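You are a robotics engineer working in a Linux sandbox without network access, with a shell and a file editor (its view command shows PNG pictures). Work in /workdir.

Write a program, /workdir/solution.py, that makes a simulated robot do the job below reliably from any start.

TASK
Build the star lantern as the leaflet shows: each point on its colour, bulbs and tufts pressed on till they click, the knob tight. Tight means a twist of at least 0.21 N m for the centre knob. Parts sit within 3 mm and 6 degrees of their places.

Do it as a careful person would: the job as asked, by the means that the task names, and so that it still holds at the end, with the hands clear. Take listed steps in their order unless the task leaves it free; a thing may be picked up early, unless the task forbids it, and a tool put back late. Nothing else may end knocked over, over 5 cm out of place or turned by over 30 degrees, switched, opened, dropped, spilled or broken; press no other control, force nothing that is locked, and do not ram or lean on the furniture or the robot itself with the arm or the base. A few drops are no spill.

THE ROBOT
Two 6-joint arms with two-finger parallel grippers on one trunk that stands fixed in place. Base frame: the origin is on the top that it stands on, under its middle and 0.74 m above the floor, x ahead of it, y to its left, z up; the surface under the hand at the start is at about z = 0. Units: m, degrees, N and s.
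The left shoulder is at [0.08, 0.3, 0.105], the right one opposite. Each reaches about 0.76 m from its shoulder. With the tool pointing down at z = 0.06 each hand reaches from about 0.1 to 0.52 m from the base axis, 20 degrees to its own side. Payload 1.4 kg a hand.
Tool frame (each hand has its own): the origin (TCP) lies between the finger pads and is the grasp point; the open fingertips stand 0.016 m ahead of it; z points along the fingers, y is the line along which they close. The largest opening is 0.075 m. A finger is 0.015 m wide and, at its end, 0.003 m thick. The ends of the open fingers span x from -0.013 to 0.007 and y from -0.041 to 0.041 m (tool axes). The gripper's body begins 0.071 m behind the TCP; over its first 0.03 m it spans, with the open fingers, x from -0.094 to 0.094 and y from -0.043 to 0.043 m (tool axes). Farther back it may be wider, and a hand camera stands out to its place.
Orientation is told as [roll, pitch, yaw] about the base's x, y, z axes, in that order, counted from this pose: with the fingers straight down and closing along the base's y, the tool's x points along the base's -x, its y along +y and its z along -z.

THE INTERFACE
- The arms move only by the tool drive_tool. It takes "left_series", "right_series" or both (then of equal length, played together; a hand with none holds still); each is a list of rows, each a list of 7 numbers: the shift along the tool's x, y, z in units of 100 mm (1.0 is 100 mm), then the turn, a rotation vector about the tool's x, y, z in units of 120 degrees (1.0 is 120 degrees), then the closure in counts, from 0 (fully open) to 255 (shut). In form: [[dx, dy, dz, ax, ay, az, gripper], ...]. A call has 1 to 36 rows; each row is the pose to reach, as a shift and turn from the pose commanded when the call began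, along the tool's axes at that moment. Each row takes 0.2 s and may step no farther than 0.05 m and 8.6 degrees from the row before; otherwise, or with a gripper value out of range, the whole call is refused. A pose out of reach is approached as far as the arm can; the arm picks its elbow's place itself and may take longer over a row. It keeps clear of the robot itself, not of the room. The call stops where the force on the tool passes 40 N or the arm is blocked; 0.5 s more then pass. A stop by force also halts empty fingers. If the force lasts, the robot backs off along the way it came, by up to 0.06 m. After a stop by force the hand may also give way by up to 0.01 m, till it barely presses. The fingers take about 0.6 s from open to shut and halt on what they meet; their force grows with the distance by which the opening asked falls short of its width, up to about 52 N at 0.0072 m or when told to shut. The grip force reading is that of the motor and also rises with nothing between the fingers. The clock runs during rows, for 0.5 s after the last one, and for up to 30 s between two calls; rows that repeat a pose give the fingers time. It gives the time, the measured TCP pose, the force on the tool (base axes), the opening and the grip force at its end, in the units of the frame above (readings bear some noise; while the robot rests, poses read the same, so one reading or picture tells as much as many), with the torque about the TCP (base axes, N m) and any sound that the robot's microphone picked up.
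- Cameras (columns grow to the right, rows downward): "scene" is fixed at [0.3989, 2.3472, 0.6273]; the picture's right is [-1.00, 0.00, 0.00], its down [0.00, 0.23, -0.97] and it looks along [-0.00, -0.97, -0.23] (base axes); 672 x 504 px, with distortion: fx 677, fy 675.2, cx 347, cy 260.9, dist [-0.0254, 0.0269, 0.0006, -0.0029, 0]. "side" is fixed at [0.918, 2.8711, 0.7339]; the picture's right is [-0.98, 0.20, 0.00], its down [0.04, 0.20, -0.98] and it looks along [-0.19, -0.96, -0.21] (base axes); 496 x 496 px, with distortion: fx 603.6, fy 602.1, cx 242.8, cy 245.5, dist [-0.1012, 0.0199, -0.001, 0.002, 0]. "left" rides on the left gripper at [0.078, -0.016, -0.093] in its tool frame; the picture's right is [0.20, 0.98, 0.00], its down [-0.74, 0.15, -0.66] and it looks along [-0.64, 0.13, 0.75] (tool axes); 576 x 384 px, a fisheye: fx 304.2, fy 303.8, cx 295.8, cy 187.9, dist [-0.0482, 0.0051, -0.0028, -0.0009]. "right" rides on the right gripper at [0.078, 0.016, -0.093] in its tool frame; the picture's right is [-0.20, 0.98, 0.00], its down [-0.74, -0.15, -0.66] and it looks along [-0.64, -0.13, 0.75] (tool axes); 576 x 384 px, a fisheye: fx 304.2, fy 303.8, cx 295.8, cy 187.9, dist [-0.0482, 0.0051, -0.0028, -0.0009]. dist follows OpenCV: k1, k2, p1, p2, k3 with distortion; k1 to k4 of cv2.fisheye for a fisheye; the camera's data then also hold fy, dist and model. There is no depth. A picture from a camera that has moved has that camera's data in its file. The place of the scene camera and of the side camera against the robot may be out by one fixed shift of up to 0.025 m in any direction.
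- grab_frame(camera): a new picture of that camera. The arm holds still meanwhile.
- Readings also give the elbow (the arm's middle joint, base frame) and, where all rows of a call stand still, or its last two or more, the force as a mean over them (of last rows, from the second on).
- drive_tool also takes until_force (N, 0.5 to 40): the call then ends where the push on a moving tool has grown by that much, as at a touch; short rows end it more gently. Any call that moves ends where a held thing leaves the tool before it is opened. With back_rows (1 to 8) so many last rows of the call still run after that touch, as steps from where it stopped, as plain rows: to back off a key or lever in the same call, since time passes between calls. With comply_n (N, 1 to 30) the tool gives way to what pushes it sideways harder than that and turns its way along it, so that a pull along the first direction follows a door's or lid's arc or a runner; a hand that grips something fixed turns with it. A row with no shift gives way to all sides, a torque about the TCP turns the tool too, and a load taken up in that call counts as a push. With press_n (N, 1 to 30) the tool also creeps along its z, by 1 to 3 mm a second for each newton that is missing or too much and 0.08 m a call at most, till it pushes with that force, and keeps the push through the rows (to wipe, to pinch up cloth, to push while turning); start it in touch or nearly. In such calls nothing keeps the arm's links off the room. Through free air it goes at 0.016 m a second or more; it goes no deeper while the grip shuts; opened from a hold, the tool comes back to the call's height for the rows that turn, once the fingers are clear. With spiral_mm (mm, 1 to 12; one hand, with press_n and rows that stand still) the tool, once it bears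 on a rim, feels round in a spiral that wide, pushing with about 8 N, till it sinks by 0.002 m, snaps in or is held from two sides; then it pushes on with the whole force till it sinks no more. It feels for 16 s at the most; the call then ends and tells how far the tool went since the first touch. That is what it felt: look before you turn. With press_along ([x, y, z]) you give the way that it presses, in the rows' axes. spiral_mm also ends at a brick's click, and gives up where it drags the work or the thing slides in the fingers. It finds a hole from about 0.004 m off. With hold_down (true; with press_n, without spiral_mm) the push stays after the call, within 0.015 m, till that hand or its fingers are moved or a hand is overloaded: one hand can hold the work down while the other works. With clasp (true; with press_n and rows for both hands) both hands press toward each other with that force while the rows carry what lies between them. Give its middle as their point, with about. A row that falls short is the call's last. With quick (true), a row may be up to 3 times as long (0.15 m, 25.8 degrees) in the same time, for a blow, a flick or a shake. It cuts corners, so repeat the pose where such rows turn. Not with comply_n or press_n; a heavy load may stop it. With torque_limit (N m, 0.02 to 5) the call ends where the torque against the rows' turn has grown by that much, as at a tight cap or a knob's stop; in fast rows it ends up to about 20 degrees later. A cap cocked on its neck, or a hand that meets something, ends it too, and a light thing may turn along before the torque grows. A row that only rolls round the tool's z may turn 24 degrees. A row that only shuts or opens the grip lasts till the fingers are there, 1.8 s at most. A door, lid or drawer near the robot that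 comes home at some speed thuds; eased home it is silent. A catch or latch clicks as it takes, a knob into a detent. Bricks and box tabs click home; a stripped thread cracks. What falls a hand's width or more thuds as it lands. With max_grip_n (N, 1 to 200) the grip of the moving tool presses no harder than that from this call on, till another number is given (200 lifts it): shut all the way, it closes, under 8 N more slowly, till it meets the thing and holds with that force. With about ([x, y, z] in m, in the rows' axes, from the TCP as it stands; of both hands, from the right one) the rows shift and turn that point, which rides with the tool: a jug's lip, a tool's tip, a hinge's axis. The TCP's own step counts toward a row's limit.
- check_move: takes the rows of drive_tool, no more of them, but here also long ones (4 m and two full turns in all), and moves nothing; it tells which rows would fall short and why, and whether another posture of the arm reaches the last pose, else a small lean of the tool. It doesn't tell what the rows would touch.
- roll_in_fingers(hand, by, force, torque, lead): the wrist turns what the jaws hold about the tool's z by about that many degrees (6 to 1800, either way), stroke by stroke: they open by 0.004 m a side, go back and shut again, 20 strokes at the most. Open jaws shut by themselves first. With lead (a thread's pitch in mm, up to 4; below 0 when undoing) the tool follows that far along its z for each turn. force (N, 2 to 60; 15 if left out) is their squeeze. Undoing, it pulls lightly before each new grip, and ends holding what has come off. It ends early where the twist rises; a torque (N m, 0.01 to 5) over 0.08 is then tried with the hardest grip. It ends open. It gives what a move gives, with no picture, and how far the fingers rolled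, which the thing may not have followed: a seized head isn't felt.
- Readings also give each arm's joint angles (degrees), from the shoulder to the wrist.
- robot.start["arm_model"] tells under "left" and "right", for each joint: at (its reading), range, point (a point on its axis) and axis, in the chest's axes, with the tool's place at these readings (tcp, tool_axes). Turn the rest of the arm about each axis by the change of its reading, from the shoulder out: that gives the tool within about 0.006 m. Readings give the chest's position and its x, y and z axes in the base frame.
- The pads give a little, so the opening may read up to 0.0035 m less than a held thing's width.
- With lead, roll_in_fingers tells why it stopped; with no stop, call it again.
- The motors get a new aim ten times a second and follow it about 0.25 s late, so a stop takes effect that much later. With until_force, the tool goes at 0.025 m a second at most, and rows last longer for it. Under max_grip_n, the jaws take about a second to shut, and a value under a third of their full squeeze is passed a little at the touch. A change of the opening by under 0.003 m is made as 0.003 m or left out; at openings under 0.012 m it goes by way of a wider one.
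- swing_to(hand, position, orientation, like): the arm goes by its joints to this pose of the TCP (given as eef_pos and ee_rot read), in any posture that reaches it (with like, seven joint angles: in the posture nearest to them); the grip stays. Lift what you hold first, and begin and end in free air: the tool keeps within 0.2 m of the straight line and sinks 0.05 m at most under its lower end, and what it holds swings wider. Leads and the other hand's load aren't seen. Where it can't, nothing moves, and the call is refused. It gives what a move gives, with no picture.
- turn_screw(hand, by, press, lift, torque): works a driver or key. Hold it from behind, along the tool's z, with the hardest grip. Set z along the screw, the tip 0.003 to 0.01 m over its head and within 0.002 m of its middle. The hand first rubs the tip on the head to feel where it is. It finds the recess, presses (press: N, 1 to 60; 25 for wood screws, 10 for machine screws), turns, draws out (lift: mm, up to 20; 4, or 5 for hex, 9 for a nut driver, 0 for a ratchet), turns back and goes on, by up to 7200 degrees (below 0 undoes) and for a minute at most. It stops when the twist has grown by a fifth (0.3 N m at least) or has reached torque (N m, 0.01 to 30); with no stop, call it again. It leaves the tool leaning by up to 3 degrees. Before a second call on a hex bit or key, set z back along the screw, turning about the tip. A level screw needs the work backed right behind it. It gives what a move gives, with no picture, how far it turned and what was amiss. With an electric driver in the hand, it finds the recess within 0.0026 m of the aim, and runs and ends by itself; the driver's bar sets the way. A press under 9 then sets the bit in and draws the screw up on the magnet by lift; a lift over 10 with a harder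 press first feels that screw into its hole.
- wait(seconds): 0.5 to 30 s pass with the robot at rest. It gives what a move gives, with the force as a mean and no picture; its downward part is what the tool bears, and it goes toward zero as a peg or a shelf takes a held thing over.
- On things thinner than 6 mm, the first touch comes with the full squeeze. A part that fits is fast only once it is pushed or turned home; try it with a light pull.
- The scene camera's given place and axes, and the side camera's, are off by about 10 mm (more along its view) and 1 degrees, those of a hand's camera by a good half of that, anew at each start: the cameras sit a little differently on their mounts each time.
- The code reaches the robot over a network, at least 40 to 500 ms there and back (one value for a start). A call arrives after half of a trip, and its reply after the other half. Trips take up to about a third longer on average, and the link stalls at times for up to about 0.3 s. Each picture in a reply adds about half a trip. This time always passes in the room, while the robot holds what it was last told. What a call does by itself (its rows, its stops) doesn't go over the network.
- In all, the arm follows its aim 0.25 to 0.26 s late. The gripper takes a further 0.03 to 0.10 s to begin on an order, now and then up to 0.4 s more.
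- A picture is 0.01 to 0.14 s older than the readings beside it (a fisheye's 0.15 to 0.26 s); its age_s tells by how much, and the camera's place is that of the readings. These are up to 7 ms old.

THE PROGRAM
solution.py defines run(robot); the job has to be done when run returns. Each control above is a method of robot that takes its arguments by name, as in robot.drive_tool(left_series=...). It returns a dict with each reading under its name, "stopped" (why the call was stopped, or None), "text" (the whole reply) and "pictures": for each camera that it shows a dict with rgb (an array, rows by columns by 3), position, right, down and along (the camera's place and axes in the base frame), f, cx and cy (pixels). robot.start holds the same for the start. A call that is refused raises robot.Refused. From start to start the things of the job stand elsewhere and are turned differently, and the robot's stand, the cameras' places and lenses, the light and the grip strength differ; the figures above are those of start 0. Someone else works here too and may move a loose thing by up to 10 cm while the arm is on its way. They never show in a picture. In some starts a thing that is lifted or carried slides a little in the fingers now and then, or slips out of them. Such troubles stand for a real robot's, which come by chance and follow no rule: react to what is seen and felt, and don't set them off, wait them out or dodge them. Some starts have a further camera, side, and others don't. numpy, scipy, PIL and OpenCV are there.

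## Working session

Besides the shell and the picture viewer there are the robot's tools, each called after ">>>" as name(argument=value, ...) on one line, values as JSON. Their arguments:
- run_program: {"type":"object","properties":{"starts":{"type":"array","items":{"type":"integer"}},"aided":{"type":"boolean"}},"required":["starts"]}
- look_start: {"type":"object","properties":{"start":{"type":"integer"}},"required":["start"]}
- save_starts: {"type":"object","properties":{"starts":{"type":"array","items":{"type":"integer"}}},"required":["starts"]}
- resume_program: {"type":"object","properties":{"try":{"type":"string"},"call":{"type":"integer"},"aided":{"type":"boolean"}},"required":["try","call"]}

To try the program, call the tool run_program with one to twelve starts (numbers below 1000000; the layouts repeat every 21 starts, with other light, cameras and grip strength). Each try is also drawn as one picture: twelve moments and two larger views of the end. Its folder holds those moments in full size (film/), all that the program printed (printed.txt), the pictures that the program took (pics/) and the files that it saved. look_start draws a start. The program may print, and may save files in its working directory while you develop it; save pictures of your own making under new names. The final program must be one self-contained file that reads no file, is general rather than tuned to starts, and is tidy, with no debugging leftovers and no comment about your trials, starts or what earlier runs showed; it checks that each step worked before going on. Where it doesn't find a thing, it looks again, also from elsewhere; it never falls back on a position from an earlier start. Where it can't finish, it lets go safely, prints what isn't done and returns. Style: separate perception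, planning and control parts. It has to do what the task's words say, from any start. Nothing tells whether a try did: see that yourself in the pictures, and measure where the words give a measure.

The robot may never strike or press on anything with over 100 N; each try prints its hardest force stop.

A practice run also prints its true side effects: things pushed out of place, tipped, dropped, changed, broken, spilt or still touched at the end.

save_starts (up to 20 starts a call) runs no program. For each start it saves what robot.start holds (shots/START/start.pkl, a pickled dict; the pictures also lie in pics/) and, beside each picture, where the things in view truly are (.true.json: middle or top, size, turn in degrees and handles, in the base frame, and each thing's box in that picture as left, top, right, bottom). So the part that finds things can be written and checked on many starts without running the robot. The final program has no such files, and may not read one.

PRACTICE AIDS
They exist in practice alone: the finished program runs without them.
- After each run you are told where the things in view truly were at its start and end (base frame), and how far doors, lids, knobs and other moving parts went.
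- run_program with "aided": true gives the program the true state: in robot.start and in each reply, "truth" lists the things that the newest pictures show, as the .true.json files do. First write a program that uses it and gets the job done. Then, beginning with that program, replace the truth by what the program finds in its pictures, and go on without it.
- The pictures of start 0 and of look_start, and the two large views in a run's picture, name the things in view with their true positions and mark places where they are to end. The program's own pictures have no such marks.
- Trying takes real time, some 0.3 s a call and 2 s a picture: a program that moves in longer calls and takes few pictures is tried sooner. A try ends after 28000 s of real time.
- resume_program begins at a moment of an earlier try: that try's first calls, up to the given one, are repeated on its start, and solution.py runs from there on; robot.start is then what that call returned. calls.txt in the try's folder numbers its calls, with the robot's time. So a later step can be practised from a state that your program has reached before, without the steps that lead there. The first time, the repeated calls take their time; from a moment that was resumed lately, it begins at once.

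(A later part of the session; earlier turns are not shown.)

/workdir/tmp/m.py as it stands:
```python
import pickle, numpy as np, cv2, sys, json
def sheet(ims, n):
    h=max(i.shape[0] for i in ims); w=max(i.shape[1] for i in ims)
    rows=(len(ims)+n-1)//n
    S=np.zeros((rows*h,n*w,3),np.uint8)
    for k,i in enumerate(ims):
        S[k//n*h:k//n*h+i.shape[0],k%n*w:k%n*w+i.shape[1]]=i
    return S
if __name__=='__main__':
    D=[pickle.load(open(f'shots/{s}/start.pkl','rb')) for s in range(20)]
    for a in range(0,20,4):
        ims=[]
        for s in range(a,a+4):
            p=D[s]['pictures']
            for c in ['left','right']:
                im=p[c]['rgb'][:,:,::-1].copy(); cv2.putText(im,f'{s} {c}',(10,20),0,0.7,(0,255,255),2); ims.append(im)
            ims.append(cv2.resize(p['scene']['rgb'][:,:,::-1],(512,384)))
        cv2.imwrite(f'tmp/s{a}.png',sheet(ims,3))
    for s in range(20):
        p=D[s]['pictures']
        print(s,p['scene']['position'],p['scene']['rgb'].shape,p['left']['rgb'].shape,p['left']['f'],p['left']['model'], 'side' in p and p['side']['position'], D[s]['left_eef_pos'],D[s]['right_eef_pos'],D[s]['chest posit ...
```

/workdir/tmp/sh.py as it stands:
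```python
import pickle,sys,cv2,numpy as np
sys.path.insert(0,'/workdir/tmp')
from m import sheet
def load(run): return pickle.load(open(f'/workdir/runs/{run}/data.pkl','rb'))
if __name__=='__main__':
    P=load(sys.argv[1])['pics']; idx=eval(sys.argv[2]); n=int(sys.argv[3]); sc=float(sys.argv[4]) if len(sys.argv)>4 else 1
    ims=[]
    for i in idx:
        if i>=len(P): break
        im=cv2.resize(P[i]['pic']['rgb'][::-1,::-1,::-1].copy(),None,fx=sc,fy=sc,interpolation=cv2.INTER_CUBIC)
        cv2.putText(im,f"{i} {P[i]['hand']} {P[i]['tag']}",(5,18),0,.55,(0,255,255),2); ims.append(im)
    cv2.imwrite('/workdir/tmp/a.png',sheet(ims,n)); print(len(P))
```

```bash
cd /workdir && ls && ls parts tmp src && cat parts/10_geometry.py
```

```text
build.py
parts
pics
runs
shots
solution.py
src
start0
tmp
parts:
10_geometry.py
20_shapes.py
30_vision.py
40_world.py

src:
__pycache__
dev0.py
kin0.py
lantern.py
vis0.py

tmp:
__pycache__
a.png
b.png
ba.pkl
ba.py
ba0.py
ba1.txt
c.png
campose.pkl
campose.py
cams.pkl
col0.py
fing.pkl
fing0.py
fing1.py
fing2.py
fitframe.py
gather1.py
k3.py
k4.py
k5.py
k6.py
kerr.py
kerr2.py
lay.png
lay.py
m.py
off.py
s0.png
s12.png
s16.png
s4.png
s8.png
selfcol.py
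sh.py
import itertools
from functools import cached_property

import cv2
import numpy as np
from scipy.spatial import ConvexHull
from scipy.spatial.transform import Rotation

# =============================================================================
# Geometry and kinematics (metres, radians; poses are 4 x 4 matrices)
# =============================================================================

MM = 1e-3
DEG = np.pi / 180
UP = np.array([0.0, 0.0, 1.0])


def unit(v):
    return v / (np.linalg.norm(v, axis=-1, keepdims=True) + 1e-12)


def wrap(angle):
    return (angle + np.pi) % (2 * np.pi) - np.pi


def turn(axis, angle):
    """Rotation matrices about the x (0), y (1) or z (2) axis."""
    angle = np.asarray(angle, float)
    i, j = (axis + 1) % 3, (axis + 2) % 3
    rot = np.zeros(angle.shape + (3, 3))
    rot[..., axis, axis] = 1
    rot[..., i, i] = rot[..., j, j] = np.cos(angle)
    rot[..., j, i] = np.sin(angle)
    rot[..., i, j] = -np.sin(angle)
    return rot


def pose(place=(0, 0, 0), rot=np.eye(3)):
    place, rot = np.asarray(place, float), np.asarray(rot, float)
    out = np.zeros(np.broadcast_shapes(place.shape[:-1], rot.shape[:-2]) + (4, 4))
    out[..., :3, :3], out[..., :3, 3], out[..., 3, 3] = rot, place, 1
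    return out


def flat_pose(x, y, yaw=0.0, z=0.0):
    return pose(np.stack(np.broadcast_arrays(x, y, z), -1), turn(2, yaw))


def inverse(a):
    rot = np.swapaxes(a[..., :3, :3], -1, -2)
    return pose(-(rot @ a[..., :3, 3:])[..., 0], rot)


def apply(a, points):
    """Points (n x 3) carried by one pose or by a stack of poses."""
    return points @ np.swapaxes(a[..., :3, :3], -1, -2) + a[..., None, :3, 3]


def shifted(a, shift):
    return pose(a[..., :3, 3] + shift, a[..., :3, :3])


def nudged(a, twist):
    """A pose shifted and turned about its own origin, along its parent's axes."""
    return pose(a[:3, 3] + twist[:3], Rotation.from_rotvec(twist[3:]).as_matrix() @ a[:3, :3])


def difference(a, b):
    """The twist that nudges pose b into pose a."""
    return np.r_[a[:3, 3] - b[:3, 3], Rotation.from_matrix(a[:3, :3] @ b[:3, :3].T).as_rotvec()]


def yaw_of(a):
    return np.arctan2(a[..., 1, 0], a[..., 0, 0])


def bearing(v):
    return np.arctan2(v[..., 1], v[..., 0])


def lean_of(a):
    return np.arccos(np.clip(a[2, 2], -1, 1))


DOWN = np.diag([-1.0, 1.0, -1.0])


def tool_turn(heading, pitch, roll=0.0):
    """Tool axes for fingers that lean from straight down by pitch toward heading."""
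    return turn(2, heading) @ turn(1, -np.asarray(pitch)) @ turn(2, roll) @ DOWN


class Chain:
    """Kinematics of one arm. Joint values count in the sense of the link axes."""

    LIFT, UPPER, FORE = np.array([0.02, 0, 0]), np.array([0, 0, 0.264]), np.array([-0.06, 0, 0.245])
    WRIST, TOOL = np.array([0, 0, 0.074]), np.array([0.044, 0, 0.1663])
    AXES = (2, 1, 1, 1, 0, 2)

    def __init__(self, side):
        self.side = side
        self.base = np.array([0.06, 0.3 * side, 0.105])
        self.sense = np.array([-side, 1, 1, 1, -side, -side])
        ends = np.array([[-148, -88, 2, -88, -88, -118], [173, 118, 175, 88, 88, 118]]) * DEG * self.sense
        self.low, self.high = ends.min(0), ends.max(0)

    def links(self, q):
        """Places of shoulder, elbow, two wrist joints and tool; axes of the six links."""
        rots = list(itertools.accumulate((turn(a, q[..., i]) for i, a in enumerate(self.AXES)), np.matmul))
        steps = [rots[0] @ self.LIFT, rots[1] @ self.UPPER, rots[2] @ self.FORE, rots[3] @ self.WRIST, rots[5] @ self.TOOL]
        return self.base + np.cumsum(steps, axis=0), rots

    def tool(self, q):
        places, rots = self.links(q)
        return pose(places[-1], rots[-1])

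    def jacobian(self, q, point=None):
        """Twist of a point that rides with the tool, per unit of each joint."""
        places, rots = self.links(q)
        axes = np.array([rot[:, a] for rot, a in zip(rots, self.AXES)])
        pivots = np.vstack([self.base, places[:4], places[3]])
        return np.vstack([np.cross(axes, (places[4] if point is None else point) - pivots).T, axes.T])

    def solve(self, tool):
        """Joint values for tool poses, and the angle left to the nearest limit."""
        rot = tool[..., :3, :3]
        wrist = tool[..., :3, 3] - rot @ self.TOOL - self.base
        q1 = bearing(wrist)
        rest = turn(2, -q1) @ rot
        total = np.arctan2(rest[..., 0, 2], rest[..., 2, 2]) % (2 * np.pi)
        r = np.hypot(wrist[..., 0], wrist[..., 1]) - self.LIFT[0] - self.WRIST[2] * np.sin(total)
        z = wrist[..., 2] - self.WRIST[2] * np.cos(total)
        a, b = self.UPPER[2], np.linalg.norm(self.FORE)
        bend = np.arccos(np.clip((r * r + z * z - a * a - b * b) / (2 * a * b), -1, 1))
        q2 = np.arctan2(r, z) - np.arctan2(b * np.sin(bend), a + b * np.cos(bend))
        q3 = bend + np.arctan2(-self.FORE[0], self.FORE[2])
        q5 = -np.arcsin(np.clip(rest[..., 1, 2], -1, 1))
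        q = np.stack([q1, q2, q3, wrap(total - q2 - q3), q5, np.arctan2(rest[..., 1, 0], rest[..., 1, 1])], -1)
        return q, np.minimum(np.minimum(q - self.low, self.high - q).min(-1), bend / 3 - DEG)


CHAINS = {"left": Chain(1), "right": Chain(-1)}
```

```bash
cd /workdir && cat parts/20_shapes.py parts/30_vision.py
```

```text
# =============================================================================
# Models of the parts and of the hand
# =============================================================================

COLOURS = ("wood", "white", "red", "yellow", "green", "blue", "gold", "cream", "dark", "other")
ARM_COLOURS = ("red", "white", "blue", "green", "yellow")


def circle(radius, z=0.0, count=24, centre=(0, 0)):
    a = np.arange(count) * 2 * np.pi / count
    return np.c_[centre[0] + radius * np.cos(a), centre[1] + radius * np.sin(a), np.full(count, z)]


def lathe(profile, centre=(0, 0), count=24):
    """Points of a turned body; profile and centre are given in millimetres."""
    return np.vstack([circle(r, z, count, centre) for r, z in profile]) * MM


def level(outline, z):
    return np.c_[outline, np.full(len(outline), z)] * MM


def prism(outline, low, high):
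    return np.vstack([level(outline, low), level(outline, high)])


def along(corners, spacing, closed=True):
    """Evenly spaced points on a polyline, and its direction at each."""
    corners = np.vstack([corners, corners[:1]]) if closed else np.asarray(corners)
    steps = np.diff(corners, axis=0)
    ends = np.r_[0, np.cumsum(np.linalg.norm(steps, axis=1))]
    count = max(int(ends[-1] / spacing), 1)
    at = (np.arange(count) + 0.5) * ends[-1] / count
    i = np.searchsorted(ends, at) - 1
    return corners[i] + unit(steps[i]) * (at - ends[i])[:, None], unit(steps[i])


def half_spaces(cloud):
    """The faces of a convex cloud as rows (normal, offset), negative inside."""
    return np.unique(ConvexHull(cloud).equations.round(6), axis=0)


def outline(cloud, eye):
    """The corners of a convex cloud's silhouette, anticlockwise as the eye sees it."""
    rays = cloud - eye
    ahead = unit(rays.mean(0))
    across = unit(np.cross(ahead, np.roll(ahead, 1) * [1, -1, 1] + 0.01))
    flat = rays @ np.c_[across, np.cross(across, ahead)] / (rays @ ahead)[:, None]
    return cloud[cv2.convexHull((flat * 1000).astype(np.float32), returnPoints=False)[:, 0]]


class Shape:
    """What a thing looks like and what room it takes, in its own axes."""

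    def __init__(self, spacing):
        self.spacing = spacing * MM
        self.bodies, self.faces, self.rounds, self.lines, self.spots = [], [], [], [], []

    def solid(self, cloud):
        self.bodies.append(cloud)
        self.faces.append(half_spaces(cloud))

    def turned(self, profile, colour, centre=(0, 0), rims=()):
        """Adds a convex turned body that is seen by its silhouette and its rims."""
        self.solid(lathe(profile, centre, 8))
        self.rounds.append((lathe(profile, centre, 32), colour))
        for rim in rims:
            self.line(lathe([rim], centre, 32), spacing=3 * MM)

    def line(self, corners, colour=None, closed=True, spacing=None):
        """Adds an edge; with a colour, that colour lies on its left."""
        self.lines.append((*along(corners, spacing or self.spacing, closed), colour))

    def paint(self, points, colour):
        self.spots.append((np.asarray(points), colour))

    @cached_property
    def corners(self):
        return np.vstack(self.bodies)

    @cached_property
    def radius(self):
        return np.hypot(*self.corners.T[:2]).max()

    @cached_property
    def extent(self):
        return np.linalg.norm(self.corners, axis=1).max()

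    @cached_property
    def height(self):
        return self.corners[:, 2].max()

    def edges(self, eye):
        """Points, directions and inner colours of all edges, as seen from eye."""
        found = self.lines + [(*along(outline(cloud, eye), min(self.spacing, 3 * MM)), c) for cloud, c in self.rounds]
        inner = [np.full(len(p), COLOURS.index(c) if c else -1) for p, _, c in found]
        return np.vstack([f[0] for f in found]), np.vstack([f[1] for f in found]), np.concatenate(inner)


def spun(points, angle):
    return np.asarray(points, float) @ turn(2, angle)[:2, :2].T


SOCKET_AT, STUD_AT = 66.0, 135.0
PLATE = [(137.2, 0), (57.4, 34.6), (26.4, 12.1), (26.4, -12.1), (57.4, -34.6)]


def frame_shape():
    """The star frame: origin under its post, x toward the red plate."""
    shape = Shape(6)
    for k, colour in enumerate(ARM_COLOURS):
        a = k * 72 * DEG
        plate, ray = spun(PLATE, a), spun([(60, -43.6), (157.1, 0), (60, 43.6), (0, 0)], a)
        shape.solid(prism(ray, 0, 6))
        shape.solid(prism(plate, 6, 12))
        shape.line(level(plate, 12), colour)
        shape.line(level(plate, 6))
        shape.line(level(ray[:3], 6), "white", closed=False)
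        shape.line(level(ray[:3], 0), closed=False)
        shape.paint(level(spun([(38, 0), (55, 22), (55, -22), (80, 15), (80, -15), (95, 0), (115, 0)], a), 12), colour)
        socket, stud = spun((SOCKET_AT, 0), a), spun((STUD_AT, 0), a + 36 * DEG)
        shape.turned([(8.8, 12), (8.8, 24)], None, socket, rims=[(5.25, 24)])
        shape.turned([(9, 0), (9, 11.5)], None, stud)
        shape.turned([(2.5, 11.5), (2.5, 22)], None, stud)
        spoke = spun([(80, -5), (124, -5), (124, 5), (80, 5)], a + 36 * DEG)
        shape.line(level(spoke[:2], 5), "white", closed=False)
        shape.line(level(spoke[2:], 5), "white", closed=False)
        shape.paint(level(spun([(70, 0), (90, 0), (110, 0)], a + 36 * DEG), 5), "white")
        shape.paint(level(spun([(112, -22), (112, 22)], a + 36 * DEG), 0), "wood")
    shape.turned([(14, 6), (14, 20)], None)
    shape.turned([(3.75, 20), (3.75, 78)], None)
    return shape


POINT = [(80.0, 0), (-9.5, 38.6), (-43.0, 14.2), (-43.0, -14.2), (-9.5, -38.6)]
POINT_TOP = 48.0


def point_shape(colour, body=POINT, top=POINT_TOP, grip=((7.4, 48), (7.4, 59), (4.6, 63))):
    """A star point: origin under its grip, x toward its tip."""
    shape = Shape(4)
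    shape.solid(prism(body, 0, top))
    shape.rounds.append((prism(body, 0, top), colour))
    shape.line(level(body, top))
    shape.turned(grip, None)
    inner = np.array(body) * 0.7
    shape.paint(level(along(level(inner, 0), 0.012)[0][:, :2] / MM, top), colour)
    shape.paint(along(level(np.array(body) * 0.98, top * 0.3), 0.02)[0], colour)
    return shape


def bulb_shape(profile=((6, 10), (8.5, 14), (9, 18), (9, 24), (8, 28), (5.5, 31), (2.5, 32))):
    """A bulb: origin at the end of its stem."""
    shape = Shape(2)
    shape.turned(profile, "cream")
    shape.solid(lathe([(5, 0), (5, 10)], count=8))
    shape.paint(lathe([(8.8, 20), (8, 27), (4, 31)], count=6), "cream")
    return shape


def tuft_shape(profile=((12, 0), (13.3, 16), (11, 22.5), (6, 26), (1, 28.5))):
    shape = Shape(2.5)
    shape.turned(profile, "gold")
    shape.paint(lathe([(12.4, 6), (13, 14), (10.5, 22), (5, 26)], count=6), "gold")
    return shape


def knob_shape(foot=((15, 0), (15, 9)), cap=((13, 9), (13, 15.5), (7.5, 21))):
    shape = Shape(2.5)
    shape.turned(foot, "gold")
    shape.turned(cap, "red")
    shape.paint(lathe([(11, 17.5), (5, 21)], count=8), "red")
    shape.paint(lathe([(15, 4)], count=8), "gold")
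    return shape


def rosette_shape(rim=42.0, top=4.0, heart=25.0, hub=((13, 4), (13, 18)), hole=5.0):
    shape = Shape(3)
    shape.solid(lathe([(rim, 0), (rim, top)], count=12))
    shape.line(lathe([(heart, top)], count=48), "red")
    shape.turned(hub, "gold", rims=[(hole, hub[-1][1])])
    shape.paint(lathe([(33, top)], count=12), "white")
    shape.paint(lathe([(20, top)], count=12), "red")
    shape.paint(lathe([(9, 18)], count=4), "gold")
    return shape


# One finger as (x, distance outward from its pad, z) in the tool's axes.
FINGER = {"tip": (8.7, -0.35, 13.8), "nail": (6.6, 3.2, 13.0), "waist": (6.7, 7.55, -12.2), "heel": (6.7, 24.4, -52.4),
          "tip_back": (-7.0, -0.3, 13.5), "root_back": (-53.6, 2.4, -39.5), "root": (5.9, 3.1, -53.4)}
FINGER_SOLIDS = (
    [(8.7, -0.3, 13.8), (-7, -0.3, 13.5), (6.6, 3.2, 13), (-7, 3.2, 13), (7, 7.6, -12), (7.6, 1, -12), (-29.5, 1, -12), (-29.5, 6, -12)],
    [(7, 7.6, -12), (7.6, 1, -12), (-29.5, 1, -12), (-29.5, 6, -12), (7, 25, -53), (6, 3, -53), (-66, 3, -53), (-66, 25, -53)],
    list(itertools.product((8, -92), (3, 25), (-53, -72))),
)
PALM = np.array(list(itertools.product((10, -94), (-45, 45), (-59, -100)))) * MM


def hand_shape(opening, camera_y=0.0):
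    """The fingers at an opening, with the edges that the hand's own camera sees."""
    shape = Shape(3)
    for side in (-1, 1):
        def place(points):
            return (np.array(points) * MM + [0, opening / 2, 0]) * [1, side, 1]
        for cloud in FINGER_SOLIDS:
            shape.solid(place(cloud))
        gap = opening / 2 - side * camera_y
        inner = ["root_back", "tip_back"] if gap > 0.012 else ["root"] if gap < -0.006 else []
        corners = place([FINGER[name] for name in inner + ["tip", "nail", "waist", "heel"]])
        shape.line(corners[::side], "dark", closed=False)
    shape.solid(PALM)
    return shape


# =============================================================================
# Perception: single pictures
# =============================================================================

WOOD = np.array([0.25, -0.39, 4.9])
# Colour samples as (log red/green, log blue/green, log green): mean, spread.
PALETTE = {
    "wood": [((0.25, -0.39, 4.85), (0.05, 0.07, 0.3))],
    "white": [((0.02, -0.06, 5.2), (0.06, 0.08, 0.3))],
    "red": [((1.3, 0.1, 3.9), (0.4, 0.2, 0.5))],
    "yellow": [((0.22, -1.4, 5.0), (0.08, 0.4, 0.3))],
    "green": [((-1.1, -0.6, 4.8), (0.4, 0.25, 0.4))],
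    "blue": [((-0.7, 0.7, 4.4), (0.35, 0.25, 0.5))],
    "gold": [((0.45, -1.3, 4.3), (0.12, 0.45, 0.5))],
    "cream": [((0.09, -0.27, 5.15), (0.04, 0.06, 0.25))],
    "dark": [((0.03, -0.03, 3.6), (0.1, 0.1, 0.5))],
    "other": [((0, -0.2, 4.5), (0.9, 0.9, 1.0))],
}


class Picture:
    """One fisheye picture: its lens, its colours and the search for edges."""

    def __init__(self, data):
        self.focal = np.array([data["f"], data["fy"]])
        self.centre = np.array([data["cx"], data["cy"]])
        self.k = np.r_[data["dist"][::-1], 1]
        self.image = cv2.GaussianBlur(np.asarray(data["rgb"], np.float32), (0, 0), 0.7)
        self.size = np.array(self.image.shape[1::-1])

    def project(self, points):
        """Pixels of points given in the camera's axes."""
        r = np.hypot(points[..., 0], points[..., 1]) + 1e-12
        angle = np.minimum(np.arctan2(r, points[..., 2]), 1.5)
        return points[..., :2] * (angle * np.polyval(self.k, angle ** 2) / r)[..., None] * self.focal + self.centre

    def inside(self, pixels, border=4):
        within = np.all((pixels > border) & (pixels < self.size - 1 - border), axis=-1)
        return within & (np.linalg.norm((pixels - self.centre) / self.focal, axis=-1) < 0.96)

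    @staticmethod
    def sample(image, pixels):
        flat = pixels.reshape(-1, 2).astype(np.float32)
        grid = np.resize(flat, (len(flat) // 1024 + 1, 1024, 2))
        values = cv2.remap(image, grid, None, cv2.INTER_LINEAR, borderMode=cv2.BORDER_REPLICATE)
        return values.reshape(grid.shape[0] * 1024, -1)[:len(flat)].reshape(pixels.shape[:-1] + image.shape[2:])

    @cached_property
    def tints(self):
        """Log colour ratios and brightness, balanced on the table's wood."""
        red, green, blue = cv2.split(np.log(self.image + 8))
        tints = cv2.merge([red - green, blue - green, green])
        some, wood = tints[::4, ::4].reshape(-1, 3), WOOD
        for _ in range(4):
            near = some[(np.linalg.norm(some[:, :2] - wood[:2], axis=1) < 0.15) & (some[:, 2] > 4)]
            wood = np.median(near, axis=0) if len(near) > 300 else wood
        return tints + (WOOD - wood).astype(np.float32)

    @cached_property
    def colours(self):
        """For each name in COLOURS, the share that every pixel has of it."""
        likely = np.zeros((len(COLOURS), *self.image.shape[:2]), np.float32)
        for layer, name in zip(likely, COLOURS):
            for mean, spread in PALETTE[name]:
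                off = cv2.transform(self.tints, np.c_[np.diag(1 / np.array(spread)), -np.array(mean) / spread])
                layer += (1 + np.einsum("ijk,ijk->ij", off, off) / 8) ** -5.5 / np.float32(np.prod(spread))
        return likely / likely.sum(0)

    def find_edges(self, pixels, normals, reach, inner=None):
        """Distance along each normal to the best edge within reach, and its strength (0 to 1).

        With inner colours the edge is where that colour ends, else where the picture changes.
        """
        offsets = np.arange(-reach - 3, reach + 3.01, 0.5)
        rays = pixels[:, None] + normals[:, None] * offsets[:, None]
        if inner is None:
            side = (normals[:, ::-1] * [-1, 1])[:, None]
            values = sum(self.sample(self.image, rays + s * side) for s in (-1, 0, 1)) / 3
            change = np.linalg.norm(values[:, 6:-4] - values[:, 4:-6], axis=2) / 30
        else:
            values = np.zeros(rays.shape[:2])
            for c in np.unique(inner):
                values[inner == c] = self.sample(self.colours[c], rays[inner == c])
            change = sum(values[:, 5 - s:-5 - s] - np.roll(values, -s, axis=1)[:, 5:-5] for s in (1, 3, 5)) / 2.4
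        offsets = offsets[6:-6]
        before, middle, after = change[:, :-2], change[:, 1:-1], change[:, 2:]
        peaks = middle * (middle >= before) * (middle > after)
        best = np.arange(len(pixels)), (peaks * np.exp(-(offsets / reach) ** 2)).argmax(1)
        bend = np.minimum(before[best] - 2 * middle[best] + after[best], -1e-6)
        return offsets[best[1]] + np.clip((before[best] - after[best]) / bend / 4, -0.5, 0.5), np.clip(peaks[best], 0, 1)


def image_edges(picture, points, directions):
    """Pixels and outward normals of edge points in camera axes, and the normals' pull on the points."""
    pixels = picture.project(points)
    slopes = np.stack([picture.project(points + step) - pixels for step in np.eye(3) * 1e-5], -1) * 1e5
    tangents = unit(np.einsum("nij,nj->ni", slopes, directions))
    normals = tangents[:, ::-1] * [-1, 1]
    return pixels, normals, np.einsum("ni,nij->nj", normals, slopes)


def hidden(points, eye, faces):
    """Which points have one of these convex bodies between them and the eye."""
    out = np.zeros(len(points), bool)
    for body in faces:
        depth = -0.3 * MM - body[:, 3] - points @ body[:, :3].T
        rate = (eye - points) @ body[:, :3].T
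        at = depth / np.where(np.abs(rate) < 1e-9, 1e-9, rate)
        out |= np.where(rate < 0, at, 0).max(1).clip(0) < np.where(rate >= 0, at, 1).min(1).clip(None, 1)
    return out
```

```bash
cd /workdir && cat parts/40_world.py; cat tmp/off.py; cat build.py
```

```text
# =============================================================================
# Perception: fitting models to pictures
# =============================================================================

class Fit:
    """A shape's pose in one picture, refined from a guess by its edges.

    start is the guess in the camera's axes, spread the covariance of its twist,
    and covered tells for points in the camera's axes whether something hides them.
    """

    def __init__(self, picture, shape, start, spread, covered, blur):
        self.picture, self.shape, self.start, self.covered = picture, shape, start, covered
        self.spread = spread + blur
        self.twist, self.info, self.pull = np.zeros(6), np.zeros((6, 6)), np.zeros(6)
        self.count = self.match = 0
        reach = self.doubt()
        if reach > 4 and shape.spots:
            self.slide(min(reach, 60))
            reach = min(reach, 8)
        reach = min(reach, 45)
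        while reach > 2.5:
            self.refine(reach, by_colour=True)
            reach *= 0.65
        for reach in (2.5, 2.0):
            self.refine(reach, by_colour=False)
        soften = np.linalg.inv(np.eye(6) + self.info @ blur)
        self.info, self.pull = soften @ self.info, soften @ self.pull
        self.seen, self.tint = agreement(picture, shape, self.pose, covered)

    @property
    def pose(self):
        return nudged(self.start, self.twist)

    def slopes(self, points, pulls):
        return np.c_[pulls, np.cross(points - self.start[:3, 3], pulls)]

    def doubt(self):
        """How many pixels the guess may be off."""
        points = apply(self.start, self.shape.corners[::max(len(self.shape.corners) // 24, 1)])
        points = points[self.picture.inside(self.picture.project(points), -30)]
        worst = 0.0
        for direction in np.eye(3)[:2] if len(points) else ():
            slopes = self.slopes(points, image_edges(self.picture, points, np.tile(direction, (len(points), 1)))[2])
            worst = max(worst, np.einsum("ni,ij,nj->n", slopes, self.spread, slopes).mean())
        return 3 * np.sqrt(worst)

    def slide(self, reach):
        """Shifts the guess across the picture to where its colours agree best."""
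        points, colours = facing_spots(self.shape, self.start)
        shifts = np.stack(np.meshgrid(*[np.linspace(-reach, reach, 2 * int(reach / 2) + 1)] * 2), -1).reshape(-1, 2)
        pixels = self.picture.project(points) + shifts[:, None]
        score = sum(self.picture.sample(self.picture.colours[c], pixels[:, colours == c]).sum(1) for c in np.unique(colours))
        weights = np.exp(40 * (score / (score.max() + 1e-6) - 1) - 2 * (shifts ** 2).sum(1) / reach ** 2)
        best = np.linalg.norm(shifts - shifts[weights.argmax()], axis=1) < 6
        shift = np.average(shifts[best], axis=0, weights=weights[best])
        middle = points.mean(0)
        _, normals, pulls = image_edges(self.picture, np.array([middle, middle]), np.eye(3)[:2])
        slopes = self.slopes(np.array([middle, middle]), pulls)
        self.twist = self.spread @ slopes.T @ np.linalg.solve(slopes @ self.spread @ slopes.T + np.eye(2), normals @ shift)

    def refine(self, reach, by_colour):
        picture, now = self.picture, self.pose
        eye = inverse(now)[:3, 3]
        points, directions, inner = self.shape.edges(eye)
        keep = picture.inside(picture.project(apply(now, points))) & ((inner >= 0) | (not by_colour))
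        keep[keep] = ~hidden(points[keep], eye, self.shape.faces)
        keep[keep] = ~self.covered(apply(now, points[keep]))
        if keep.sum() < 6:
            return
        points = apply(now, points[keep])
        pixels, normals, pulls = image_edges(picture, points, directions[keep] @ now[:3, :3].T)
        offsets, strength = picture.find_edges(pixels, normals, reach, inner[keep] if by_colour else None)
        slopes = self.slopes(points, pulls)
        offsets += slopes @ self.twist
        density = min(1, self.shape.spacing * picture.focal[0] / np.linalg.norm(points, axis=1).mean() / 4)
        for _ in range(5):
            miss = offsets - slopes @ self.twist
            weights = density * strength / (1 + (4 * miss / reach) ** 2) * min(1, 2.5 / reach)
            self.info, self.pull = slopes.T @ (slopes * weights[:, None]), slopes.T @ (weights * offsets)
            self.twist = np.linalg.solve(np.eye(6) + self.spread @ self.info, self.spread @ self.pull)
        self.count, self.match = len(miss), np.mean((np.abs(miss) < 1.2) & (strength > 0.2))
        self.pixels = pixels


def facing_spots(shape, place):
    """The shape's colour spots that face the camera, in its axes, and their colours."""
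    points = np.vstack([p for p, _ in shape.spots])
    colours = np.concatenate([np.full(len(p), COLOURS.index(c)) for p, c in shape.spots])
    eye = inverse(place)[:3, 3]
    keep = ~hidden(points + 2 * MM * unit(eye - points), eye, shape.faces)
    return apply(place, points[keep]), colours[keep]


def agreement(picture, shape, place, covered):
    """The share of a shape that is in view, and how well its colours show there."""
    if not shape.spots:
        return 1.0, 1.0
    points, colours = facing_spots(shape, place)
    pixels = picture.project(points)
    keep = picture.inside(pixels) & ~covered(points)
    if not keep.any():
        return 0.0, 0.0
    u, v = pixels[keep].round().astype(int).T
    return keep.mean(), picture.colours[colours[keep], v, u].mean()


# =============================================================================
# Perception: one estimate of the arms' errors and of where things are
# =============================================================================

STIFFNESS = np.array([80.0, 80, 80, 10, 10, 10])
FLEX = np.array([0.03, 0.03, 0.03, 0.2, 0.2, 0.2]) * DEG
SLACK = np.array([0.26, 0.33, 0.33, 0.14, 0.16, 0.12]) * DEG
SLACK_TORQUE = np.array([0.5, 0.5, 0.5, 0.17, 0.17, 0.17])


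def gravity(chain, q):
    """The torque that the arm's weight puts on each joint."""
    places, rots = chain.links(q)
    masses = [(1.24, (places[0] + places[1]) / 2), (0.85, places[1] + rots[2] @ [-0.054, 0, 0.12]),
              (0.46, places[2] + rots[3] @ [0, 0, 0.055]), (0.35, places[3] + rots[4] @ [0, 0, 0.036]),
              (0.7, places[3] + rots[5] @ [0, 0, 0.09])]
    torque = np.zeros(6)
    for link, (mass, centre) in enumerate(masses, 2):
        torque[:link] -= 9.81 * mass * chain.jacobian(q, centre)[2, :link]
    return torque


def give(torque):
    """How far each link stays behind its motor under a motor torque."""
    return FLEX * torque + SLACK * np.tanh(torque / SLACK_TORQUE)


class Calibration:
    """How an arm's true links and camera differ from what its motors read."""

    BASE, OFFSET, GIVE, WOBBLE, MOUNT = slice(0, 6), slice(6, 12), slice(12, 18), slice(18, 24), slice(24, 30)
    SPREAD = np.r_[0.015, 0.015, 0.004, np.array([0.25, 0.2, 0.01, 0.7, 0.6, 1.0, 3.0, 2.0, 3.5]) * DEG, [0.3] * 6,
                   np.array([0.04, 0.03, 0.03, 0.05, 0.05, 0.05]) * DEG, 0.006, 0.004, 0.006, [0.45 * DEG] * 3]

    def __init__(self, chain):
        self.chain, side = chain, chain.side
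        axes = np.array([[0.203 * side, 0.979, 0], [-0.7385, 0.153 * side, -0.6567], [-0.643, 0.133 * side, 0.754]])
        self.nominal = pose([0.078, -0.016 * side, -0.093], Rotation.from_matrix(axes.T).as_matrix())
        self.errors = np.zeros(30)
        self.errors[self.BASE] = 0, 0, -0.002, 0, -0.85 * DEG, 0

    @property
    def base(self):
        return nudged(pose(self.chain.base), self.errors[self.BASE]) @ pose(-self.chain.base)

    @property
    def mount(self):
        return nudged(self.nominal, self.errors[self.MOUNT])

    def lead(self, torque):
        """Link angles less motor angles."""
        return self.errors[self.OFFSET] + self.errors[self.WOBBLE] - give(torque) * (1 + self.errors[self.GIVE])

    def tool(self, angles):
        return self.base @ self.chain.tool(angles)

    def solve(self, tool):
        return self.chain.solve(inverse(self.base) @ tool)

    def tool_slopes(self, motors, torque):
        """The tool's twist per unit of each error."""
        angles = motors + self.lead(torque)
        jacobian = self.chain.jacobian(angles)
        base = carry(self.chain.tool(angles)[:3, 3] - self.chain.base)
        return np.hstack([base, jacobian, -jacobian * give(torque), jacobian, np.zeros((6, 6))])


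def carry(arm):
    """Carries a twist over to a point that lies arm away on the same body."""
    out = np.eye(6)
    out[:3, 3:] = np.cross(np.eye(3), arm).T
    return out


def both(rot):
    return np.kron(np.eye(2), rot)


class View:
    """A picture together with the state of the arm that took it."""

    def __init__(self, hand, picture, motors, torque, opening):
        self.hand, self.picture, self.motors, self.torque, self.opening = hand, picture, motors, torque, opening


class Thing:
    """A part: its pose is in the base frame, or in the tool's axes while a hand holds it."""

    def __init__(self, kind, shape, colour=None):
        self.kind, self.shape, self.colour = kind, shape, colour
        self.name = f"{colour} {kind}" if colour else kind
        self.pose = self.holder = self.slot = None
        self.misses = 0


# How far a picture's fit of a kind is trusted: across and along the view per metre of distance, and in turn.
BLUR = {"frame": (0.0004, 0.001, 0.03), "point": (0.002, 0.006, 0.5), "hand": (0.001, 0.004, 0.1)}
SMALL_BLUR = (0.003, 0.02, 2.0)


def blur_of(kind, place):
    across, depth, angle = BLUR.get(kind, SMALL_BLUR)
    at = place[:3, 3]
    blur = np.diag([across ** 2 * (at @ at)] * 3 + [(angle * DEG) ** 2] * 3)
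    blur[:3, :3] += depth ** 2 * np.outer(at, at)
    return blur


class World:
    """A Kalman filter over both arms' errors and the poses of all things."""

    def __init__(self, things):
        self.things = things
        self.arms = {hand: Calibration(chain) for hand, chain in CHAINS.items()}
        self.slots = {hand: slice(30 * i, 30 * i + 30) for i, hand in enumerate(CHAINS)}
        for i, thing in enumerate(things):
            thing.slot = slice(60 + 6 * i, 66 + 6 * i)
        self.cov = np.diag(np.r_[Calibration.SPREAD, Calibration.SPREAD, np.zeros(6 * len(things))] ** 2)
        self.last_motors = {}

    def put(self, thing, place, spread, holder=None):
        """Sets a thing's pose anew; spread holds the deviations of its twist."""
        thing.pose, thing.holder, thing.misses = place, holder, 0
        self.cov[thing.slot] = self.cov[:, thing.slot] = 0
        self.loosen(thing, spread)

    def loosen(self, thing, spread):
        self.cov[thing.slot, thing.slot] += np.diag(np.square(spread))

    def tool(self, view):
        arm = self.arms[view.hand]
        return arm.tool(view.motors + arm.lead(view.torque))

    def camera(self, view):
        return self.tool(view) @ self.arms[view.hand].mount

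    def relative(self, view, thing):
        """A thing's pose in the camera's axes, and its twist there per unit of the state."""
        arm, tool = self.arms[view.hand], self.tool(view)
        camera = tool @ arm.mount
        place = tool @ thing.pose if thing.holder else thing.pose
        slopes = np.zeros((6, len(self.cov)))
        own = slopes[:, self.slots[view.hand]]
        if not thing.holder:
            own -= carry(place[:3, 3] - tool[:3, 3]) @ arm.tool_slopes(view.motors, view.torque)
        own[:, arm.MOUNT] = -carry(place[:3, 3] - camera[:3, 3]) @ both(tool[:3, :3])
        if thing.slot:
            slopes[:, thing.slot] = both(tool[:3, :3]) if thing.holder else np.eye(6)
        return inverse(camera) @ place, both(camera[:3, :3].T) @ slopes

    def correct(self, slopes, info, pull):
        spread = self.cov @ slopes.T
        gain = spread @ np.linalg.inv(np.eye(6) + info @ slopes @ spread)
        step = gain @ pull
        self.cov -= gain @ info @ spread.T
        self.cov = (self.cov + self.cov.T) / 2
        for hand, arm in self.arms.items():
            arm.errors += step[self.slots[hand]]
        for thing in self.things:
            if thing.pose is not None:
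                thing.pose = nudged(thing.pose, step[thing.slot])

    def follow(self, hand, motors):
        """Lets the short-lived part of an arm's error fade as its joints move on."""
        kept = np.exp(-np.abs(motors - self.last_motors.get(hand, motors)).max() / (12 * DEG))
        self.last_motors[hand] = motors
        index = np.arange(len(self.cov))[self.slots[hand]][Calibration.WOBBLE]
        self.arms[hand].errors[Calibration.WOBBLE] *= kept
        self.cov[index] *= kept
        self.cov[:, index] *= kept
        self.cov[index, index] += (1 - kept ** 2) * Calibration.SPREAD[Calibration.WOBBLE] ** 2

    def hand_mask(self, view):
        """The pixels that the hand itself fills."""
        mask = np.zeros(view.picture.image.shape[:2], np.uint8)
        mount = self.arms[view.hand].mount
        for cloud in hand_shape(view.opening).bodies:
            rim = along(outline(cloud, mount[:3, 3]), 2 * MM)[0]
            cv2.fillPoly(mask, [view.picture.project(apply(inverse(mount), rim)).round().astype(np.int32)], 1)
        return cv2.dilate(mask, np.ones((7, 7), np.uint8))

    def cover(self, view, thing):
        """A test for points in the camera's axes: does the hand or another thing hide them?"""
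        to_camera, mount = inverse(self.camera(view)), inverse(self.arms[view.hand].mount)
        others = [(t.shape, mount @ t.pose if t.holder else to_camera @ t.pose) for t in self.things
                  if t is not thing and t.pose is not None and t.holder in (None, view.hand)]
        if thing.holder:
            others.append((hand_shape(view.opening), mount))
        elif not hasattr(view, "mask"):
            view.mask = self.hand_mask(view)

        def covered(points):
            out = np.zeros(len(points), bool)
            if not thing.holder:
                out = view.picture.sample(view.mask, view.picture.project(points)) > 0
            rays, lengths = unit(points), np.linalg.norm(points, axis=1)
            for shape, place in others:
                at = place[:3, 3]
                near = np.linalg.norm(at - rays * np.minimum(rays @ at, lengths)[:, None], axis=1) < shape.extent
                if near.any():
                    back = inverse(place)
                    out[near] |= hidden(apply(back, points[near]), back[:3, 3], shape.faces)
            return out
        return covered

    def fit(self, view, thing):
        place, slopes = self.relative(view, thing)
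        spread = slopes @ self.cov @ slopes.T
        return Fit(view.picture, thing.shape, place, spread, self.cover(view, thing), blur_of(thing.kind, place)), slopes

    def fit_mount(self, view):
        """Finds the camera's place on the hand from the outline of the fingers."""
        for _ in range(2):
            hand = Thing("hand", hand_shape(view.opening, self.arms[view.hand].mount[1, 3]))
            hand.pose, hand.holder, hand.shape.faces = pose(), view.hand, []
            place, slopes = self.relative(view, hand)
            fit = Fit(view.picture, hand.shape, place, slopes @ self.cov @ slopes.T,
                      lambda points: np.zeros(len(points), bool), blur_of("hand", place))
            self.correct(slopes, fit.info, fit.pull)
        return fit
import sys,pickle,time; sys.path[:0]=['/workdir/tmp','/workdir/src']
from lantern import *
from sh import load
from m import sheet
from campose import truepose,readcam,show
np.set_printoptions(precision=3,suppress=True,linewidth=170)
KIND={'star frame':'frame','lantern bulb':'bulb','tinsel tuft':'tuft','centre knob':'knob','centre rosette':'rosette'}
def alltruth(D,s):
    from lay import things
    T={}
    for t in things(s)+[t for e in D['pics'][:38] for t in (e.get('truth') or [])]: T.setdefault((t['name'],tuple(np.round(t['centre'],2)[:2])),t)
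    out=[]
    for t in T.values():
        if not any(o['name']==t['name'] and np.linalg.norm(np.subtract(o['centre'],t['centre']))<.012 for o in out): out.append(t)
    return out
def tpose(t):
    P=truepose(t)
    if 'point' in t['name']: P=P@pose([-.0185,0,0])
    if t['name']=='lantern bulb': P=shifted(P,[0,0,.006])
    return P
def views(D,W,n=None):
    out=[]; last={}
    for e in D['pics'][:n]:
        h=e['hand']; ch=CHAINS[h]; q=ch.solve(readcam(e['pic'])@inverse(W.arms[h].nominal))[0]; lag=e['cmd'][h]*ch.sense-q
        if np.abs(lag).max()>.06: lag=np.sign(q-last[h])*np.radians([.35,.9,1.1,.8,.7,.7])
        last[h]=q; out.append(View(h,Picture(e['pic']),q,STIFFNESS*lag-gravity(ch,q),e['r'][h+'_opening'])); out[-1].e=e
    return out
def meanview(V,h):
    vs=[v for v in V if v.hand==h and v.opening>.074]; d=dict(vs[0].e['pic']); d['rgb']=np.mean([v.e['pic']['rgb'] for v in vs],0)
    return View(h,Picture(d),vs[0].motors,vs[0].torque,.075)
def setup(run,n=None):
    D=load(run); s=int(run.split('start')[1]); TT=[t for t in alltruth(D,s) if t['name'] in KIND or 'point' in t['name']]; things=[]
    for t in TT:
        if 'point' in t['name']: c=t['name'].split()[0]; th=Thing('point',point_shape(c),c)
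        else: k=KIND[t['name']]; th=Thing(k,globals()[k+'_shape']())
        th.true=tpose(t); things.append(th)
    W=World(things)
    for th in things: W.put(th,th.true,[.001,.001,0,0,0,.01])
    V=views(D,W,n)
    for h in CHAINS:
        f=W.fit_mount(meanview(V,h)); print(h,'mount',f.match,W.arms[h].errors[24:]*([1000]*3+[57.3]*3))
    return W,V
if __name__=='__main__':
    out={}
    for run,n in [('006_start8',None),('006_start2',None),('006_start1',None),('006_start5',39),('005_start0',None)]:
        W,V=setup(run,n); fr=[t for t in W.things if t.kind=='frame'][0]; t0=time.time(); ms=[]
        for rep in range(2):
          cams=[]
          for v in V:
            W.follow(v.hand,v.motors); f,S=W.fit(v,fr)
            if f.seen>.4 and f.match>.55 and f.tint>.5: W.correct(S,f.info,f.pull)
            if f.seen>.4: ms.append((f.match,f.tint))
            cams.append(W.camera(v)); v.picture.__dict__.pop('colours',None); v.picture.__dict__.pop('tints',None)
        print(run,(time.time()-t0)/len(V)/2,np.percentile(ms,[0,5,50],0).T)
        for h in CHAINS: print(h,(W.arms[h].errors[:18]*([1000]*3+[57.3]*9+[1]*6)).round(2))
        out[run]=(cams,[(t.kind,t.colour,t.pose) for t in W.things],{h:W.arms[h].errors for h in CHAINS})
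    pickle.dump(out,open('/workdir/tmp/cams.pkl','wb'))
import glob,sys
src=''.join(open(f).read() for f in sorted(glob.glob('/workdir/parts/[0-9]*.py')))
open('/workdir/src/lantern.py','w').write(src)
if 'final' in sys.argv: open('/workdir/solution.py','w').write(src)
```

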